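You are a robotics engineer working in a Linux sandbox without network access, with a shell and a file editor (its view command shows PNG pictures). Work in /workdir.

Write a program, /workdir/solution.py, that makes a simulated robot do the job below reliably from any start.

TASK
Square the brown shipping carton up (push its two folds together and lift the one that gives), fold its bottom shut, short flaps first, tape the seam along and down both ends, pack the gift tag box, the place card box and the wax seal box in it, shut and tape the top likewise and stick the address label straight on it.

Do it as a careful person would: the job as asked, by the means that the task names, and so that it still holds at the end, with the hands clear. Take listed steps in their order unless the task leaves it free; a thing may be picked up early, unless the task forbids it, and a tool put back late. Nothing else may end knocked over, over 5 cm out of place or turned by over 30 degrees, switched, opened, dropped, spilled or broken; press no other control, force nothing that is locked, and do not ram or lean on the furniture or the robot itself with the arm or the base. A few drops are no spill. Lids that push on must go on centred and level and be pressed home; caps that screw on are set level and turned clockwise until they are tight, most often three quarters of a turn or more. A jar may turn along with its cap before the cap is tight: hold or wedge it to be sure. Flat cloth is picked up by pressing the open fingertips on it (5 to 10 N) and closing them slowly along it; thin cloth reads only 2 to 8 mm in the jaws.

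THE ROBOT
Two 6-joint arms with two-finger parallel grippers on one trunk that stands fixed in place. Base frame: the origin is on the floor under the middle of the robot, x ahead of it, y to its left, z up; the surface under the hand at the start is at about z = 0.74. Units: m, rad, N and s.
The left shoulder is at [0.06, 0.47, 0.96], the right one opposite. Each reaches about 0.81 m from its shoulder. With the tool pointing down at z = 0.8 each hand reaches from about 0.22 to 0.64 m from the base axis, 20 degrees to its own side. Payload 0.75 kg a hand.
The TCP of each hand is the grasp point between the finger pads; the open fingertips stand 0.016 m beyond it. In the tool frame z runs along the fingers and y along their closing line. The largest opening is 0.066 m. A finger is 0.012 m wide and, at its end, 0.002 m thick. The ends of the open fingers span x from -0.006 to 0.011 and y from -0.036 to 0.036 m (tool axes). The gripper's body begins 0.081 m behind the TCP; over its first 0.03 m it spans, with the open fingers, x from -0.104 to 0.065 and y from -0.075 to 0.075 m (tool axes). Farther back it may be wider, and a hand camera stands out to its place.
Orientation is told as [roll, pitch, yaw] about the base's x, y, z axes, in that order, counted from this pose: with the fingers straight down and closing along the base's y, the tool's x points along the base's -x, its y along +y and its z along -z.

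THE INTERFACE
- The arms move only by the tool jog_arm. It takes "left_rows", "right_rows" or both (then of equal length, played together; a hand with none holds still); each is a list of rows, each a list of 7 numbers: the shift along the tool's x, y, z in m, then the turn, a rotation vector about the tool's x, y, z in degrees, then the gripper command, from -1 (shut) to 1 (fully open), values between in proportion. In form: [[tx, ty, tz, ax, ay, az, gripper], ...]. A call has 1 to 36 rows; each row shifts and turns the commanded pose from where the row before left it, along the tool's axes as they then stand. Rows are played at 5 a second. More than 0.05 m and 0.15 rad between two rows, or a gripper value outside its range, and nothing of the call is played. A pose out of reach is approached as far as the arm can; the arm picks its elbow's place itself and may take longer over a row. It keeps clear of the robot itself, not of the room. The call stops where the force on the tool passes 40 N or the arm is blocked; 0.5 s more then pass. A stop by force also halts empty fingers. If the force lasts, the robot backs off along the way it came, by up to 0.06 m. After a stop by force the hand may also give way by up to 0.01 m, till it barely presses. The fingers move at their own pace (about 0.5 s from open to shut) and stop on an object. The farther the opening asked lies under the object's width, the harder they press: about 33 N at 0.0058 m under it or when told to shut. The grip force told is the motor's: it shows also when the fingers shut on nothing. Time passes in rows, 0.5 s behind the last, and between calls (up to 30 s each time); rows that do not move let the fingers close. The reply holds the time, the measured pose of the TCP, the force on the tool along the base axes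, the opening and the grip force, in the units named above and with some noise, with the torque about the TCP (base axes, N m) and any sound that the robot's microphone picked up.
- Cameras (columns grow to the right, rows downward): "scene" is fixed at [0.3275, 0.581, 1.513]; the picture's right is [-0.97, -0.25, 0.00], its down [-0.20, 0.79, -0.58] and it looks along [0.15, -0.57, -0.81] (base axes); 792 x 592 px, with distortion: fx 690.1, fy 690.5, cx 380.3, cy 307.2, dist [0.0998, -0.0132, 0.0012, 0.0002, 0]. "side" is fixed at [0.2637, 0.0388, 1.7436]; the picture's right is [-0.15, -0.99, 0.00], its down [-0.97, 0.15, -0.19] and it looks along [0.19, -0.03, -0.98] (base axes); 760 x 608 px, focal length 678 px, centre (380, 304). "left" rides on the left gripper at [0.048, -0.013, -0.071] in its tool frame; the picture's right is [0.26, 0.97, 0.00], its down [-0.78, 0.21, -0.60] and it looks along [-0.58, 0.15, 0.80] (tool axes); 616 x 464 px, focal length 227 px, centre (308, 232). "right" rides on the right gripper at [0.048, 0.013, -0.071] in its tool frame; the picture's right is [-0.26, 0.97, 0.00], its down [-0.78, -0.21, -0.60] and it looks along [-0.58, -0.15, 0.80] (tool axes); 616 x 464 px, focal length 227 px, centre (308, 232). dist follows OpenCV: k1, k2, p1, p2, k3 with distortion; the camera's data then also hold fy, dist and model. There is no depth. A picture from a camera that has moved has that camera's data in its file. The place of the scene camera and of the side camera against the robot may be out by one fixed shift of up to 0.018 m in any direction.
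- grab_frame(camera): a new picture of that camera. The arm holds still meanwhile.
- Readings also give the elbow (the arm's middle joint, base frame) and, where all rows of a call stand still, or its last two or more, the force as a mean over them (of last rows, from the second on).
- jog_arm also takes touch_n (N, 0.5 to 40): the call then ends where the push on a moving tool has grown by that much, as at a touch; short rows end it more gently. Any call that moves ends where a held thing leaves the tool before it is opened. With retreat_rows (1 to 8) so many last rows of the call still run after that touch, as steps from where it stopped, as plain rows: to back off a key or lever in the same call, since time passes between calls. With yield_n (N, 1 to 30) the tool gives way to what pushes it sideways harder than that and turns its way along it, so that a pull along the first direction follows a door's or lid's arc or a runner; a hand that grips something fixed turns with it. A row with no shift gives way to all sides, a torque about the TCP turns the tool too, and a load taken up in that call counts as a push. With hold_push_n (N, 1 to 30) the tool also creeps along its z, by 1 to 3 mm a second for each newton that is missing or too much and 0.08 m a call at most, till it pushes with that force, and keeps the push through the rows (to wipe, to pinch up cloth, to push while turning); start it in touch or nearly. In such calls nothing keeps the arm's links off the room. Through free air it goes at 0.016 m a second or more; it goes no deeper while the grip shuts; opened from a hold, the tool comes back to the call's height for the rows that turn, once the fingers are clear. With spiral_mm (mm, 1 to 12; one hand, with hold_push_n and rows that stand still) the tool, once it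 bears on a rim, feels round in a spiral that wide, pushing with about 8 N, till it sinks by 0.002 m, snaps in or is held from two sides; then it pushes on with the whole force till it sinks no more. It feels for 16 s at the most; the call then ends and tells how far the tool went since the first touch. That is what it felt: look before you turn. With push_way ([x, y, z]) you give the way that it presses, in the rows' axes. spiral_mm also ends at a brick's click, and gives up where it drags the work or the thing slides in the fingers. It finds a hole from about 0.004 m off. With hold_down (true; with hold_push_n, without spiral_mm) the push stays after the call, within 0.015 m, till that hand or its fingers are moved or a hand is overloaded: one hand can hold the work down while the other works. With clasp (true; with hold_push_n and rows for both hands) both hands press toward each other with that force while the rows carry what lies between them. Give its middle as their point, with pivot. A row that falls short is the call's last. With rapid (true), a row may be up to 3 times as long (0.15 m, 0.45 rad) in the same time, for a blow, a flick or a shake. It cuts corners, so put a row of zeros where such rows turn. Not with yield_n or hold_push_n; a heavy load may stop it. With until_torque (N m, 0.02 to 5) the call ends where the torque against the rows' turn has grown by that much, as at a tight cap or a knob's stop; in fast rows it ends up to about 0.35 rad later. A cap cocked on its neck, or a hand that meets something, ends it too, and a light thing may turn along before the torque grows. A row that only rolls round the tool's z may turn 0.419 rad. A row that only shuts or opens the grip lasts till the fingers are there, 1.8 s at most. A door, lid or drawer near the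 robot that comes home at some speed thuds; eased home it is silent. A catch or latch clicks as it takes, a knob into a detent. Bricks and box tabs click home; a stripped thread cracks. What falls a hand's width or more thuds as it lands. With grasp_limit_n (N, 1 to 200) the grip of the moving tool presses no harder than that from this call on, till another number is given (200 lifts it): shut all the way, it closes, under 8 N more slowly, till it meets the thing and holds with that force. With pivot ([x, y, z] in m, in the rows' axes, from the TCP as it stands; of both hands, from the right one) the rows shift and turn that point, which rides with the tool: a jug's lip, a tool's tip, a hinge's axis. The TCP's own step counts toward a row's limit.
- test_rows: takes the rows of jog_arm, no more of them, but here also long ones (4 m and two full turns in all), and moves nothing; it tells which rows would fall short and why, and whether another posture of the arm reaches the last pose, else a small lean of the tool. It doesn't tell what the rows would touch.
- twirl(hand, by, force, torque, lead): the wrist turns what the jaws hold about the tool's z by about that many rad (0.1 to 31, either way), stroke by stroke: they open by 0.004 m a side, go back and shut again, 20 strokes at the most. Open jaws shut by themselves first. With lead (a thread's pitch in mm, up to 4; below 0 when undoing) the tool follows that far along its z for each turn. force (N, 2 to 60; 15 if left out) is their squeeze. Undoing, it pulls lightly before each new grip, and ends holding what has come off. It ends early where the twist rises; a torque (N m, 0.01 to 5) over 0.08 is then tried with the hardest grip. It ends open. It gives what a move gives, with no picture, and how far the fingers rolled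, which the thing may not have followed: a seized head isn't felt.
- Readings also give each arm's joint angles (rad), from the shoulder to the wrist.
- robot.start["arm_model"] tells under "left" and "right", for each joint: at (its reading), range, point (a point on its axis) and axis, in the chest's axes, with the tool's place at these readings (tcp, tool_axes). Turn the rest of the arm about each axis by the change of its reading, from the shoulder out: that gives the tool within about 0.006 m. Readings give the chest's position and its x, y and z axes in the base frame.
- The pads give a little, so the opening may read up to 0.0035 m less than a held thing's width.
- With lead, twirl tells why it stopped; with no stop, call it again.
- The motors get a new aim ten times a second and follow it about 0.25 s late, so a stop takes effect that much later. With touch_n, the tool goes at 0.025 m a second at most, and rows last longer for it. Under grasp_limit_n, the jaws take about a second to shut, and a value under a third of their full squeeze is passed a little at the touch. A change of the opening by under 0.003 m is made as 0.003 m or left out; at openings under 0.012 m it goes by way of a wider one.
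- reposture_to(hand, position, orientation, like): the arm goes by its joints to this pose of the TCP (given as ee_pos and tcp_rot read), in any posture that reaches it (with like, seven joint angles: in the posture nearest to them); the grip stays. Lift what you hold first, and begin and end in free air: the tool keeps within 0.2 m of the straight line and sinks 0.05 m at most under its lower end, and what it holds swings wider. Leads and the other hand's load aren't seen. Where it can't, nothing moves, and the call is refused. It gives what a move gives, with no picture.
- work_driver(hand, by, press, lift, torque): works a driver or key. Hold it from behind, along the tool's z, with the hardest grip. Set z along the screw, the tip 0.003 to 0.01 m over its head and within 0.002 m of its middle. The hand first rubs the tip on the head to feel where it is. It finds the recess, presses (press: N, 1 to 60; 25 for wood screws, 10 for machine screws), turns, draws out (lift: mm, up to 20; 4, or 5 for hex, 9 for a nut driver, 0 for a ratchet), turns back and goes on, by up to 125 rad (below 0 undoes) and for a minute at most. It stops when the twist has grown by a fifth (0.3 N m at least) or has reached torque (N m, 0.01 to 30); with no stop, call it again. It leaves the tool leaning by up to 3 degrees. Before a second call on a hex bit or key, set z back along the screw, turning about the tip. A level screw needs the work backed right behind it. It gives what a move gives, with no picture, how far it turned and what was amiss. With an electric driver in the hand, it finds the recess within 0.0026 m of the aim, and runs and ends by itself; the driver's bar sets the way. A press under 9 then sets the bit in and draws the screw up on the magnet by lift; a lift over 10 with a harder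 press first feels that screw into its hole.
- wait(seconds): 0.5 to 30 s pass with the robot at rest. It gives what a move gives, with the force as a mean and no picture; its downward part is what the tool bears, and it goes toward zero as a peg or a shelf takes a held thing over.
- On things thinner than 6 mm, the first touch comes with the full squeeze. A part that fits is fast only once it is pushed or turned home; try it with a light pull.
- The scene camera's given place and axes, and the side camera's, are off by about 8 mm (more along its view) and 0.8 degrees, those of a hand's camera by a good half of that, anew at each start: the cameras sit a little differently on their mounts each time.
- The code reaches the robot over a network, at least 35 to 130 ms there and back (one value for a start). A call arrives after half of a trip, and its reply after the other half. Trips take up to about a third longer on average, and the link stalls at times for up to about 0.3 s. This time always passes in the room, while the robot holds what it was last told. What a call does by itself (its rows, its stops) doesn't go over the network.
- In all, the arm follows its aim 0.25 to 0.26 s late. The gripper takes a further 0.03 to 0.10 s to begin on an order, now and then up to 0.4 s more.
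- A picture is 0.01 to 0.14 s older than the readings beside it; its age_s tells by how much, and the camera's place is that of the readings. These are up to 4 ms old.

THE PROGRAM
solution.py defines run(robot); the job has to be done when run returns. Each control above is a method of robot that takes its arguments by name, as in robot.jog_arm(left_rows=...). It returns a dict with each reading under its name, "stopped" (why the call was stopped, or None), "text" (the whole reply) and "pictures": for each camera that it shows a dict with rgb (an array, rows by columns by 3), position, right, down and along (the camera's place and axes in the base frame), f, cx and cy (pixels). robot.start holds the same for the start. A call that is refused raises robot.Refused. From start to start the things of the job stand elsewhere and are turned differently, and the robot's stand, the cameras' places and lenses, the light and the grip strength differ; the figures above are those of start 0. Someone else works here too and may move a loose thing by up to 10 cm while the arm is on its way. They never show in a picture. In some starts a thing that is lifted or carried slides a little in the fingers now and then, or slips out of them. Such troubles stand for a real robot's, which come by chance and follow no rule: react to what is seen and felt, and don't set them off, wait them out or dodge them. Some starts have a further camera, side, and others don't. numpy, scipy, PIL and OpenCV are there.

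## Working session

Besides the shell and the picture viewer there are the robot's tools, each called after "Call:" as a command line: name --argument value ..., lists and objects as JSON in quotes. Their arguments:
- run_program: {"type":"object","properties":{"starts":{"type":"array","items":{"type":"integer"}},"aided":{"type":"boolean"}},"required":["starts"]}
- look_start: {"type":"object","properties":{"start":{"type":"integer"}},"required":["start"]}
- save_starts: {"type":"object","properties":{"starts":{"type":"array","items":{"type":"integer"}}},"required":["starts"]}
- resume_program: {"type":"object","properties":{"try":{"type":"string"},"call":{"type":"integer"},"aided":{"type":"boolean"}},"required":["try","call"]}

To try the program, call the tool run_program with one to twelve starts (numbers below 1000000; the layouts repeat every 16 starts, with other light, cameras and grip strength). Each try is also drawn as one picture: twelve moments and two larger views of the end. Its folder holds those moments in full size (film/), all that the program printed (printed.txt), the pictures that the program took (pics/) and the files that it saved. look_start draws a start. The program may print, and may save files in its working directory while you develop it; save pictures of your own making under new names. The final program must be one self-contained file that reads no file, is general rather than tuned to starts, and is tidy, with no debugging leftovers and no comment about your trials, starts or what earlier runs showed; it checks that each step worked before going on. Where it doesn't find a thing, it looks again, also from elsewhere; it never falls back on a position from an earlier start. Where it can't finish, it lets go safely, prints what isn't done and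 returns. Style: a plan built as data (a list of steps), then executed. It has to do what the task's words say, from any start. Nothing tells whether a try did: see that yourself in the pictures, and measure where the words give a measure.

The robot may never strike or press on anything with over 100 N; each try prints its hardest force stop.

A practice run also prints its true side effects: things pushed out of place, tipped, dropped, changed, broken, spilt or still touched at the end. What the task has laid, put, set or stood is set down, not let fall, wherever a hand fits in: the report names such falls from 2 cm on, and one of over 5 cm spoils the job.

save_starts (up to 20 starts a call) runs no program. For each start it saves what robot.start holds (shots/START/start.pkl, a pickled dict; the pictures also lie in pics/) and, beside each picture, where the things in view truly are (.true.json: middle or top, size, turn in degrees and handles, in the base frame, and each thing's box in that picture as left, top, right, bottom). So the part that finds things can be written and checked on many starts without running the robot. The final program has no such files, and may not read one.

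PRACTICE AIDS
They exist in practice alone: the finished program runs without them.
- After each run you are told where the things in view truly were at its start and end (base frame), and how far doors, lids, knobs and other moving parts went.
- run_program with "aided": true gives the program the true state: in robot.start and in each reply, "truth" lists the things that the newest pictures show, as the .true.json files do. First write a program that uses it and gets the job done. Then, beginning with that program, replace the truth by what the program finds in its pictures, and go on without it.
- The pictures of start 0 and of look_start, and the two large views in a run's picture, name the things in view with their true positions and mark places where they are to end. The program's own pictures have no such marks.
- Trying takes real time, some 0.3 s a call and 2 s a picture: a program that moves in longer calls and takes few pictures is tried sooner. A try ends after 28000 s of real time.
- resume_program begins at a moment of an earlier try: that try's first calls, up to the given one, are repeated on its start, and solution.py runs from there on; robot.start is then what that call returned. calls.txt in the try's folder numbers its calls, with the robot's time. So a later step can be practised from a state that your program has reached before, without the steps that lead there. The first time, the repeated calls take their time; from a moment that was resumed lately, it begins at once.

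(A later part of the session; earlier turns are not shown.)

Call:
resume_program --try "025_start15" --call 44 --aided true

```text
start 15: the program ran to its end; ended at 75 s after 21 calls; force stops 0; side effects: order back bottom is still touched; order gun is still touched; picture: runs/028_start15/film.png
truly, at the start (base frame, m): brown shipping carton middle [0.482, 0.034, 0.742], turned -87.0 degrees; gift tag box middle [0.605, -0.354, 0.764], turned -165.0 degrees; brown shipping carton inside top [0.443, 0.032, 0.818], turned -87.0 degrees; place card box middle [0.462, -0.381, 0.763], turned -165.0 degrees; wax seal box middle [0.513, -0.29, 0.766], turned -165.0 degrees; address label middle [0.383, 0.266, 0.815], turned -103.0 degrees; brown shipping carton left bottom flap middle [0.401, 0.06, 0.748], turned to 0.0 degrees (shut 90.0, open 0.0); brown shipping carton front bottom flap middle [0.399, 0.029, 0.742], turned to 0.0 degrees (shut 90.0, open 0.0); brown shipping carton left wall middle [0.481, 0.064, 0.748], turned to 2.0 degrees (shut 90.0, open 0.0); label feeder middle [0.427, 0.256, 0.777], turned -103.0 degrees; brown shipping carton back bottom flap middle [0.406, -0.12, 0.751], turned to 0.0 degrees (shut 90.0, open 0.0); brown shipping carton left top flap middle [0.561, 0.068, 0.748], turned to 0.0 degrees (shut 90.0, open 0.0); brown shipping carton front top flap middle [0.566, 0.038, 0.742], turned to 0.0 degrees (shut 90.0, open 0.0); brown shipping carton back wall middle [0.49, -0.116, 0.751], turned to 178.0 degrees (shut 90.0, open 0.0); brown shipping carton back top flap middle [0.574, -0.112, 0.751], turned to 0.0 degrees (shut 90.0, open 0.0); red tape gun middle [0.58, 0.33, 0.769], turned -90.0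 degrees
truly, at the end (base frame, m): brown shipping carton middle [0.482, 0.034, 0.742], turned -87.0 degrees; gift tag box middle [0.605, -0.354, 0.764], turned -165.0 degrees; brown shipping carton inside top [0.443, 0.032, 0.818], turned -87.0 degrees; place card box middle [0.462, -0.381, 0.763], turned -165.0 degrees; wax seal box middle [0.513, -0.29, 0.766], turned -165.0 degrees; address label middle [0.383, 0.266, 0.815], turned -103.0 degrees; red tape gun middle [0.486, 0.124, 0.951], turned -94.0 degrees; brown shipping carton front bottom flap middle [0.399, 0.03, 0.742], turned to 0.0 degrees (shut 90.0, open 0.0); brown shipping carton back bottom flap middle [0.406, -0.12, 0.75], turned to 0.6 degrees (shut 90.0, open 0.0); brown shipping carton left bottom flap middle [0.401, 0.06, 0.748], turned to 0.0 degrees (shut 90.0, open 0.0); brown shipping carton right bottom flap middle [0.411, -0.15, 0.744], turned to -0.1 degrees (shut 90.0, open 0.0); brown shipping carton back wall middle [0.49, -0.116, 0.751], turned to 178.0 degrees (shut 90.0, open 0.0); brown shipping carton left wall middle [0.481, 0.064, 0.748], turned to 2.0 degrees (shut 90.0, open 0.0); brown shipping carton front top flap middle [0.566, 0.038, 0.742], turned to 0.0 degrees (shut 90.0, open 0.0); brown shipping carton left top flap middle [0.561, 0.068, 0.748], turned to 0.0 degrees (shut 90.0, open 0.0); brown shipping carton back top flap middle [0.574, -0.112, 0.751], turned to 0.0 degrees (shut 90.0, open 0.0)
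truly, parts that move: brown shipping carton left bottom flap turns from 90 (shut) to 0 (open) degrees: 0 at the start, 0 to 0 on the way, 0 at the end; brown shipping carton front bottom flap turns from 90 (shut) to 0 (open) degrees: 0 at the start, 0 to 0 on the way, 0 at the end; brown shipping carton left wall turns from 90 (shut) to 0 (open) degrees: 2 at the start, 2 to 2 on the way, 2 at the end; brown shipping carton back bottom flap turns from 90 (shut) to 0 (open) degrees: 0 at the start, 0 to 0.6 on the way, 0.6 at the end; brown shipping carton left top flap turns from 90 (shut) to 0 (open) degrees: 0 at the start, 0 to 0 on the way, 0 at the end; brown shipping carton front top flap turns from 90 (shut) to 0 (open) degrees: 0 at the start, 0 to 0 on the way, 0 at the end; brown shipping carton back wall turns from 90 (shut) to 0 (open) degrees: 178 at the start, 178 to 178 on the way, 178 at the end; brown shipping carton back top flap turns from 90 (shut) to 0 (open) degrees: 0 at the start, 0 to 0 on the way, 0 at the end
```

```bash
cd /workdir; ./last
```

```text
## runs/028_start15
[47 t=57.8] hold r tip[ 0.391 -0.034  0.757] e[0.9 5.8 7. ] r[ 0.9 -0.9  0.4] F[-1.6 -4.8 15.4] gap0.0
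[50 t=61.9] over l tip[0.505 0.05  0.973] e[-0.5 -2.2 -1.4] r[ 0.2 -0.1 -0.6] F[ 1.1 -1.8 -1. ] gap0.0217
   gun over [-5. -2. -0.] -93.0 89 roller [0.4895 0.0186 0.7949] q [ 0.92  0.43  1.48 -0.85  0.63 -1.5 ] [0.4, -0.05, 0.1]
[54 t=66.5] down l tip[0.506 0.05  0.943] e[ 0.  -1.5  1.7] r[-0.5 -0.3 -0.4] F[-3.3  3.5  8.4] gap0.0217
   gun down [-5. -2.  0.] -92.0 89 roller [0.4907 0.0172 0.7654] q [ 0.92  0.47  1.53 -0.97  0.57 -1.36] [-0.07, -0.15, -0.07]
[56 t=67.9] y0.015 l tip[0.505 0.065 0.942] e[-0.5 -1.9  1.1] r[-0.8  0.1  0.2] F[ 7.  -9.5  1.9] gap0.0217
   gun  [-5. -3. -0.] -93.0 89 roller [0.4893 0.0304 0.7651] q [ 0.9   0.43  1.59 -0.98  0.55 -1.34] [-0.08, -0.07, 0.19]
[58 t=69.7] y0.04 l tip[0.504 0.09  0.941] e[-1.2 -1.8  0. ] r[-0.9  0.2  0.1] F[ 6.2 -8.8  0.5] gap0.0217
   gun  [-5. -3.  1.] -93.0 89 roller [0.4882 0.0553 0.7641] q [ 0.86  0.38  1.69 -1.02  0.5  -1.31] [-0.03, -0.08, 0.2]
[60 t=71.9] y0.08 l tip[0.505 0.131 0.94 ] e[-0.9 -1.  -1.5] r[-0.8  0.5  0.1] F[ 6.4 -9.3  0.9] gap0.0217
   gun  [-5. -3.  0.] -94.0 89 roller [0.4877 0.0966 0.7626] q [ 0.8   0.3   1.82 -1.08  0.42 -1.27] [-0.04, -0.02, 0.22]
== checkpoint laid call 61 t=71.9
[62 t=74.0] lifted l tip[0.505 0.153 0.979] e[-0.   1.2 -4.9] r[ 0.4  0.5 -0. ] F[ 4.6 -3.1 -9.1] gap0.0217
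   gun  [-5. -2.  1.] -94.0 89 roller [0.4883 0.1224 0.8015] q [ 0.76  0.19  1.82 -0.87  0.47 -1.55] [0.21, 0.06, 0.02]
     [0.443, 0.032, 0.818] -87.0 backB=1 backT=0 backW=178 frontB=0 frontT=0 leftB=0 leftT=0 leftW=2 rightB=-0
['gift_tag_box', 'place_card_box', 'wax_seal_box', 'address_label', 'red_tape_gun', 'label_feeder', 'order_board', 'carton_leaflet']
```

View /workdir/v/s.png

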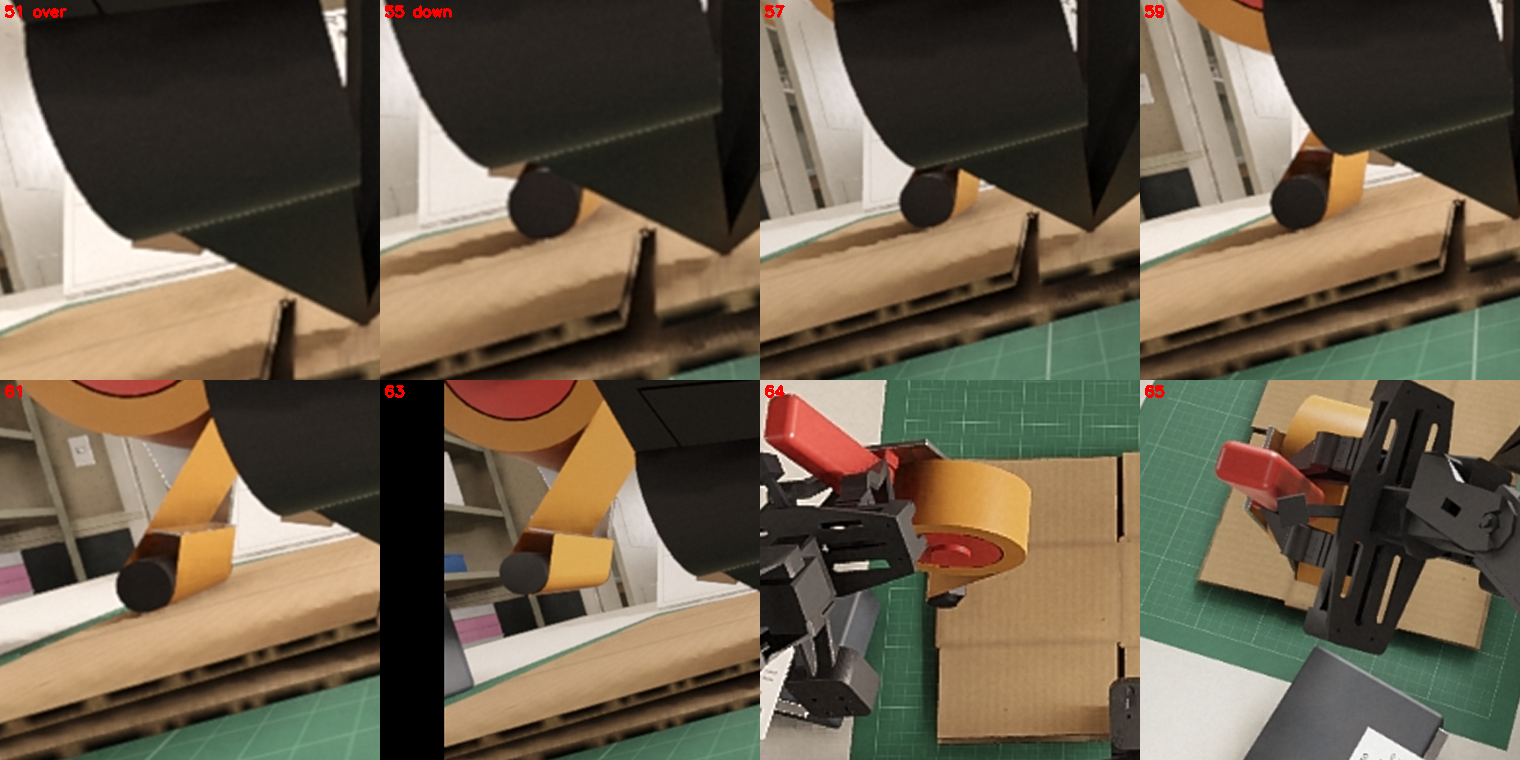

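```bash
cd /workdir && ls && cat e.py
```

```text
__pycache__
calib.pkl
dry.py
e.py
fitarm.py
last
lib.py
mk
mont.py
old
pics
runs
shots
solution.py
src
start0
t.py
v
RESUME='/workdir/runs/025_start15/ck_gun.pkl'
ROLLER=vec(0.106,-0.060,0)
def main(rig):
    L,R=rig.left,rig.right; H=rig.H+vec(0,0,0.0025)
    def roller(): return (L.pose@H.inv())(ROLLER)
    def tg(tag): g=TRUTH['red_tape_gun']; print('   gun',tag,np.round((np.array(g['centre'])-(L.pose@H.inv())((-0.035,-0.014,0)))*1e3),g['yaw'],g['tilt'],'roller',np.round(roller(),4),'q',np.round(L.q,2),rig.reply['left_wrist_torque'])
    def gun(p,phi,t=EY):
        a=-(np.cos(rad(phi))*t+np.sin(rad(phi))*EZ); c=np.cross(EZ,t)
        Rg=np.column_stack([a,np.cross(c,a),c]); return Pose(p-Rg@ROLLER,Rg)@H
    R.grip=-1
    RR=aim(heading(rad(5))*np.cos(rad(42))-EZ*np.sin(rad(42)),-EZ)
    p=vec(0.39,-0.04,0.752)
    rig.swing({R:tips_at(p+0.08*EZ,RR)}); rig.move({R:tips_at(p+0.005*EZ,RR)}); R.push=-10*EZ; rig.move({R:tips_at(p-0.002*EZ,RR)},0.05); say(rig,'hold',R)
    L.load=(0.4,L.load[1]); L.point=H.inv()(ROLLER)
    z=0.754+0.0125
    for phi,y0,F in ((70,0.02,8),):
        rig.swing({L:gun(vec(0.49,y0,z+0.08),phi)}); rig.move({L:gun(vec(0.49,y0,z+0.03),phi)},0.15); rig.settle(L); say(rig,'over',L); shot(rig,'right',roller(),0.15,'over',flip=True); tg('over')
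        rig.move({L:gun(vec(0.49,y0,z),phi)},0.05); L.push=-F*EZ
        rig.move({L:gun(vec(0.49,y0,z-0.003),phi)},0.01); rig.call('wait',seconds=1.5); say(rig,'down',L); shot(rig,'right',roller(),0.15,'down',flip=True); tg('down')
        for y in (0.015,0.04,0.08):
            rig.move({L:gun(vec(0.49,y0+y,z-0.003),phi)},0.03); say(rig,f'y{y}',L); shot(rig,'right',roller(),0.2,flip=True); tg('')
        checkpoint(rig,'laid')
        L.push=0*EZ; rig.move({L:gun(vec(0.49,y0+y+0.02,z+0.04),phi)},0.05); say(rig,'lifted',L); shot(rig,'right',roller(),0.25,flip=True); tg('')
        shot(rig,'side',roller(),0.3);shot(rig,'scene',roller(),0.3); tcarton()
    print([k for k in TRUTH if not k.startswith('C')])
```

```bash
cd /workdir && cat src/a_geo.py src/c_rig.py
```

```text
import cv2
import numpy as np
from scipy.optimize import least_squares
from scipy.spatial.transform import Rotation

# ---------------------------------------------------------------- geometry

EX, EY, EZ = np.eye(3)
TABLE = 0.74
rad, deg = np.radians, np.degrees
norm = np.linalg.norm


class Trouble(Exception):
    """A step did not come off."""


def vec(*a):
    return np.array(a, float)


def unit(v):
    v = np.asarray(v, float)
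    return v / norm(v)


def rot(v):
    """Rotation matrix of a rotation vector."""
    t = norm(v)
    if t < 1e-12:
        return np.eye(3)
    x, y, z = np.asarray(v) / t
    k = np.array([[0, -z, y], [z, 0, -x], [-y, x, 0]])
    return np.eye(3) + np.sin(t) * k + (1 - np.cos(t)) * k @ k


def rotvec(R):
    return Rotation.from_matrix(R).as_rotvec()


def wrap(a, period=2 * np.pi):
    return (a + period / 2) % period - period / 2


def heading(a):
    return vec(np.cos(a), np.sin(a), 0)


def aim(z, x):
    """Axes whose z is as given and whose x lies as near as it can to the given one."""
    z = unit(z)
    x = unit(x - z * (z @ np.asarray(x, float)))
    return np.column_stack([x, np.cross(z, x), z])


class Pose:
    """A place and axes; pose @ pose chains them, pose(points) maps points outward."""

    def __init__(self, p=(0, 0, 0), R=np.eye(3)):
        self.p, self.R = np.array(p, float), np.array(R, float)

    def __matmul__(self, other):
        return Pose(self.p + self.R @ other.p, self.R @ other.R)

    def __call__(self, points):
        return np.asarray(points, float) @ self.R.T + self.p

    def __add__(self, shift):
        return Pose(self.p + shift, self.R)

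    def inv(self):
        return Pose(-self.R.T @ self.p, self.R.T)

    def toward(self, other, t):
        return Pose(self.p + t * (other.p - self.p), self.R @ rot(t * rotvec(self.R.T @ other.R)))

    def gap(self, other):
        return norm(other.p - self.p), norm(rotvec(self.R.T @ other.R))


# ---------------------------------------------------------------- the arms' kinematics

SIDE = {"left": 1, "right": -1}
Q_LOW = vec(-3.054, -1.815, 0.035, -3.054, -1.832, -3.054)
Q_HIGH = vec(3.054, 1.221, 3.106, 3.054, 2.199, 3.054)
UPPER, CRANK, FORE, HAND = np.hypot(0.3, 0.06), np.arctan2(0.06, 0.3), 0.3, 0.2
DOWN = np.diag([-1.0, 1.0, -1.0])
FLANGE = np.array([[0, 0, 1], [0, 1, 0], [-1, 0, 0.0]])
TIP = vec(0.004, 0, 0.016)


def shoulder(hand):
    return vec(0.06, 0.47 * SIDE[hand], 0.96)


def chain(hand, q):
    """Points on the six joint axes, the axes and the pose of the TCP."""
    s, base = SIDE[hand], shoulder(hand)
    R1 = rot(-s * q[0] * EZ)
    elbow = base + R1 @ rot(q[1] * EY) @ vec(0.06, 0, 0.3)
    R3 = R1 @ rot((q[1] + q[2] - np.pi / 2) * EY)
    wrist = elbow + FORE * R3[:, 0]
    R4 = R3 @ rot(-s * q[3] * EX)
    R6 = R4 @ rot(q[4] * EY) @ rot(-s * q[5] * EX)
    axes = [-s * EZ, R1[:, 1], R1[:, 1], -s * R3[:, 0], R4[:, 1], -s * R6[:, 0]]
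    points = [base, base, elbow, wrist, wrist, wrist]
    return np.array(points), np.array(axes), Pose(wrist + HAND * R6[:, 0], R6 @ FLANGE)


def forward(hand, q):
    return chain(hand, q)[2]


def inverse(hand, pose, near):
    """Elbow-up joint angles for a pose, the nearest to `near` first; limits are not checked."""
    s = SIDE[hand]
    w = pose.p - HAND * pose.R[:, 2] - shoulder(hand)
    c = (w @ w - UPPER ** 2 - FORE ** 2) / (2 * UPPER * FORE)
    if abs(c) > 1:
        return []
    bend = np.arccos(c)
    q1 = -s * np.arctan2(w[1], w[0])
    q2 = np.arctan2(np.hypot(w[0], w[1]), w[2]) - np.arctan2(FORE * np.sin(bend), UPPER + FORE * c) - CRANK
    q3 = bend + CRANK
    M = (rot(-s * q1 * EZ) @ rot((q2 + q3 - np.pi / 2) * EY)).T @ pose.R @ FLANGE.T
    found = [vec(q1, q2, q3, -s * np.arctan2(k * M[1, 0], -k * M[2, 0]), k * np.arccos(np.clip(M[0, 0], -1, 1)),
                 -s * np.arctan2(k * M[0, 1], k * M[0, 2])) for k in (1, -1)]
    return sorted(found, key=lambda q: np.abs(q - near)[3:].sum())


# ---------------------------------------------------------------- moving the arms

LAG = rad(vec(0.1, 0.8, 0.48, 0.25, 0.27, 0.2))         # how far friction keeps each joint behind its command
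DROOP = rad(vec(0, 0.21, 0.3, 1.6, 1.6, 1.6))           # how far each joint sinks for 1 N m of the arm's own weight
GIVE = rad(vec(0.76, 0.18, 0.16, 0.85, 0.16, 3.0))      # how far each joint gives to 1 N m from outside
STRETCHED = vec(-9, -9, CRANK + 0.1, -9, -9, -9)
ERROR_SPREAD = np.r_[rad(vec(0.8, 0.5, 0.5, 3, 2, 3)), 0.012, 0.012, 0.002, [0.0035] * 3, [rad(0.5)] * 3]


def read_pose(reply, hand):
    return Pose(reply[hand + "_ee_pos"], Rotation.from_euler("xyz", reply[hand + "_tcp_rot"]).as_matrix() @ DOWN)


def tips_at(point, R):
    """The pose of the TCP that puts the middle of the fingertips at a point."""
    return Pose(point - R @ TIP, R)


class Arm:
    """One arm: how its true pose differs from its readings, and what to command to reach a true pose."""

    def __init__(self, hand, start):
        self.hand, self.side = hand, SIDE[hand]
        self.error = np.zeros(15)                       # joint offsets, shift of the base, shift and turn of the camera
        self.sightings = []
        self.command = read_pose(start, hand)
        self.mount = self.command.inv() @ camera_pose(start["pictures"][hand])
        self.read(start)
        self.aim = self.q.copy()                        # the joint readings that the last row was meant to give
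        self.trend, self.bias = np.zeros(6), np.zeros(6)
        self.grip, self.load, self.push, self.point = 1.0, (0.0, np.zeros(3)), np.zeros(3), TIP

    def read(self, reply):
        rough = np.delete(reply[self.hand + "_joint angles"], 2)
        self.q = (inverse(self.hand, read_pose(reply, self.hand), rough) or [rough])[0]
        self.opening = reply[self.hand + "_finger_gap"]
        self.force = vec(*reply[self.hand + "_wrist_force"])

    def true(self, q, error=None):
        error = self.error if error is None else error
        return forward(self.hand, q + error[:6]) + error[6:9]

    def eye(self, error=None):
        error = self.error if error is None else error
        return Pose(self.mount.p + error[9:12], rot(error[12:]) @ self.mount.R)

    @property
    def pose(self):
        return self.true(self.q)

    @property
    def goal(self):
        return self.true(self.aim)

    def solve(self, pose, near=None, margin=0.06):
        """The joint readings for a true pose, or None."""
        near = self.aim if near is None else near
        for q in inverse(self.hand, pose + -self.error[6:9], near + self.error[:6]):
            q = q - self.error[:6]
            if (q > Q_LOW + margin).all() and (q < Q_HIGH - margin).all() and q[2] > CRANK + 0.15:
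                return q
        return None

    def sag(self, q):
        """How far the joints give under the arm's own weight, the load and the push that is asked for."""
        points, axes, tcp = chain(self.hand, q)

        def torque(at, force, joints=6):
            return (np.cross(at - points, force) * axes).sum(1) * (np.arange(6) < joints)

        weight = -9.81 * EZ
        own = torque(points[2], 0.7 * weight, 2) + torque(points[3], 0.5 * weight, 3) + torque(tcp((-0.015, 0, -0.12)), 0.3 * weight)
        return DROOP * own + GIVE * (torque(tcp(self.load[1]), self.load[0] * weight) - torque(tcp(self.point), self.push)) + self.bias

    def ask(self, q):
        """What to command for the joints to come to rest at q."""
        self.trend = np.clip(self.trend + (q - self.aim) / rad(0.12), -1, 1)
        return np.clip(q - self.sag(q) + LAG * self.trend, np.maximum(Q_LOW + 0.01, STRETCHED), Q_HIGH - 0.01)

    def row(self, q):
        command = forward(self.hand, self.ask(q))
        step = self.command.inv() @ command
        shift, turn = step.p, rotvec(step.R)
        shift, turn = shift * min(1, 0.0495 / (norm(shift) + 1e-12)), turn * min(1, 0.149 / (norm(turn) + 1e-12))
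        self.command, self.aim = self.command @ Pose(shift, rot(turn)), q
        return [float(x) for x in (*shift, *deg(turn), self.grip)]

    def calibrate(self, q, pose, information):
        """Takes in one sighting of the camera's true pose at the joint readings q."""
        floor = np.diag([0.0005 ** 2] * 3 + [0.002 ** 2] * 3)
        weight = np.linalg.cholesky(np.linalg.inv(np.linalg.inv(information) + floor)).T
        self.sightings.append((q, pose, weight))

        def misses(x):
            out = []
            for q, seen, weight in self.sightings:
                eye = self.true(q, x * ERROR_SPREAD) @ self.eye(x * ERROR_SPREAD)
                out.append(weight @ np.r_[seen.p - eye.p, rotvec(seen.R @ eye.R.T)])
            return np.concatenate(out)

        fit = least_squares(lambda x: np.r_[misses(x), x], self.error / ERROR_SPREAD, loss="soft_l1", f_scale=2.0)
        self.error = fit.x * ERROR_SPREAD
        return np.abs(misses(fit.x)).max()


class Rig:
    """Both arms and all cameras, in the frame in which the mat lies where it was first seen."""

    def __init__(self, robot):
        self.robot, self.reply = robot, robot.start
        self.arms = {hand: Arm(hand, robot.start) for hand in SIDE}
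        self.left, self.right = self.arms["left"], self.arms["right"]
        self.fixed = {name: camera_pose(p) for name, p in robot.start["pictures"].items() if name not in SIDE}
        self.white = {name: vec(5.45, 0, 0.02) for name in robot.start["pictures"]}
        self.mat = None

    def call(self, control, **arguments):
        self.reply = getattr(self.robot, control)(**arguments)
        for arm in self.arms.values():
            arm.read(self.reply)
        return self.reply

    def look(self, name):
        picture = self.robot.grab_frame(camera=name)["pictures"][name]
        if name in self.fixed:
            return View(name, picture, self.fixed[name], self.white[name])
        arm = self.arms[name]
        q = (inverse(name, camera_pose(picture) @ arm.mount.inv(), arm.q) or [arm.q])[0]
        view = View(name, picture, arm.true(q) @ arm.eye(), self.white[name])
        view.q = q
        return view

    def play(self, tracks, **options):
        """Plays joint tracks ({arm: [q, ...]}) together, a row for each entry. False where it was stopped."""
        count = max(len(track) for track in tracks.values())
        for first in range(0, count, 36):
            rows = {arm.hand + "_rows": [arm.row(track[min(k, len(track) - 1)]) for k in range(first, min(count, first + 36))]
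                    for arm, track in tracks.items()}
            reply = self.call("jog_arm", **rows, **options)
            if reply["stopped"] or "out of reach" in reply["text"]:
                for arm in tracks:
                    arm.aim = arm.q.copy()
                    arm.command = forward(arm.hand, arm.q if reply["stopped"] else arm.ask(arm.q))
                return False
        return True

    def follow(self, paths, **options):
        """Plays paths of true poses ({arm: [pose, ...]}) together, with more rows where one would be too long."""
        tracks = {}
        for arm, path in paths.items():
            tracks[arm] = [arm.aim]
            for pose in path:
                q = arm.solve(pose, tracks[arm][-1])
                if q is None or np.abs(q - tracks[arm][-1]).max() > 1.5:
                    raise Trouble(f"the {arm.hand} hand can't reach {np.round(pose.p, 3)}")
                tracks[arm].append(q)
        count = max(len(track) for track in tracks.values())
        fine = {arm: [] for arm in tracks}
        for k in range(1, count):
            ends = {arm: (track[min(k - 1, len(track) - 1)], track[min(k, len(track) - 1)]) for arm, track in tracks.items()}
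            parts = max(joint_rows(arm, a, b) for arm, (a, b) in ends.items())
            for arm, (a, b) in ends.items():
                fine[arm] += [a + (b - a) * (j + 1) / parts for j in range(parts)]
        return self.play(fine, **options)

    def move(self, goals, speed=0.2, **options):
        """Straight lines through one or more poses ({arm: pose or [pose, ...]}), the hands keeping pace."""
        goals = {arm: [arm.goal] + (list(goal) if isinstance(goal, list) else [goal]) for arm, goal in goals.items()}
        paths = {arm: [] for arm in goals}
        for k in range(1, max(len(goal) for goal in goals.values())):
            ends = {arm: (goal[min(k - 1, len(goal) - 1)], goal[min(k, len(goal) - 1)]) for arm, goal in goals.items()}
            parts = max(1, *(int(np.ceil(max(d, a / 3) * 5 / speed - 1e-6)) for d, a in (p.gap(q) for p, q in ends.values())))
            for arm, (a, b) in ends.items():
                paths[arm] += [a.toward(b, (j + 1) / parts) for j in range(parts)]
        return self.follow(paths, **options)

    def swing(self, goals):
        """Goes by the joints to poses or joint readings, through free air."""
        ends = {arm: arm.solve(goal) if isinstance(goal, Pose) else goal for arm, goal in goals.items()}
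        if any(q is None for q in ends.values()):
            raise Trouble("a pose is out of reach")
        parts = max(joint_rows(arm, arm.aim, q) for arm, q in ends.items())
        return self.play({arm: [arm.aim + (q - arm.aim) * (j + 1) / parts for j in range(parts)] for arm, q in ends.items()})

    def sync(self, arm, q):
        """Goes by the joints to q, and leaves the commanded pose known exactly."""
        arm.command, arm.aim = forward(arm.hand, arm.ask(q)), q
        self.call("reposture_to", hand=arm.hand, position=arm.command.p.tolist(), like=np.insert(q, 2, 0).tolist(),
                  orientation=Rotation.from_matrix(arm.command.R @ DOWN).as_euler("xyz").tolist())

    def settle(self, *arms):
        """In free air: learns by how much the joints have missed their aim, and makes up for it."""
        for arm in arms:
            miss = arm.q - arm.aim
            arm.bias += miss * np.where(miss * arm.trend < 0, 1.0, 0.7)
            arm.trend = np.where(np.abs(miss) > rad(0.15), -np.sign(miss), arm.trend)
        self.play({arm: [arm.aim] for arm in arms})

    def grip(self, grips, rows=1, **options):
        for arm, value in grips.items():
            arm.grip = value
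        self.play({arm: [arm.aim] * rows for arm in grips}, **options)


def joint_rows(arm, a, b):
    """How many rows a straight move of the joints takes."""
    poses = [forward(arm.hand, a + (b - a) * t) for t in np.linspace(0, 1, 5 if np.abs(b - a).max() > 0.3 else 2)]
    rate = max(max(d / 0.044, turn / 0.135) for d, turn in (p.gap(q) for p, q in zip(poses, poses[1:]))) * (len(poses) - 1)
    return max(1, int(np.ceil(max(rate, np.abs(b - a).max() / 0.25))))


# ---------------------------------------------------------------- calibration

# camera's place from the mat's middle (y to the hand's own side), height over the table, and the wrist's roll
SIGHTINGS = [(-0.13, 0.22, 0.36, 0.6), (-0.04, 0.14, 0.27, 2.3), (-0.17, 0.05, 0.27, 1.2), (-0.2, 0.15, 0.24, -0.8),
             (-0.02, 0.25, 0.30, -1.9), (-0.12, 0.1, 0.33, -0.2), (-0.1, 0.2, 0.3, 1.7)]


def parked(arm):
    return vec(0.25, -0.45, 1.75, 0, 1.75, 0.25)


def gaze(arm, eye, target, roll):
    """Joint readings that put the hand's camera at `eye`, looking at `target`, with the wrist rolled about so."""
    poses = [Pose(eye, aim(target - eye, heading(a))) @ arm.eye().inv() for a in np.arange(0, 2 * np.pi, 0.2)]
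    found = [q for q in (arm.solve(pose, vec(0, 0, 0, 0, 1.5, roll), 0.15) for pose in poses) if q is not None]
    found = [q for q in found if q[2] > 0.55 and q[4] > 0.25 and abs(q[3]) < 1.4]
    return min(found, key=lambda q: abs(q[5] - roll), default=None)


def calibrate(rig):
    for arm in rig.arms.values():
        rig.sync(arm, parked(arm))
    views = [rig.look(name) for name in rig.fixed]
    rig.mat = find_mat(views)
    if rig.mat is None:
        raise Trouble("the mat is not to be seen")
    for view in views:
        if align_to_mat(view, rig.mat, 0.012, 0.015, (25, 12, 6, 3, 2)) is not None:
            rig.fixed[view.name] = view.pose
        rig.white[view.name] = table_white(view, rig.mat)
    for arm in rig.arms.values():
        for x, y, z, roll in SIGHTINGS:
            q = gaze(arm, rig.mat + vec(x, y * arm.side, z), rig.mat + vec(-0.02, 0.03 * arm.side, 0), roll)
            if q is None:
                continue
            rig.sync(arm, q)
            view = rig.look(arm.hand)
            information = align_to_mat(view, rig.mat, 0.02, 0.06, (45, 25, 12, 6, 3, 2))
            if information is not None and view.grid_marks > 50:
                rig.white[arm.hand] = table_white(view, rig.mat)
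                worst = arm.calibrate(view.q, view.pose, information)
                if len(arm.sightings) >= 5 and worst < 4:
                    break
        rig.sync(arm, parked(arm))
        if len(arm.sightings) < 3:
            raise Trouble(f"the {arm.hand} hand's camera can't be set against the mat")
```

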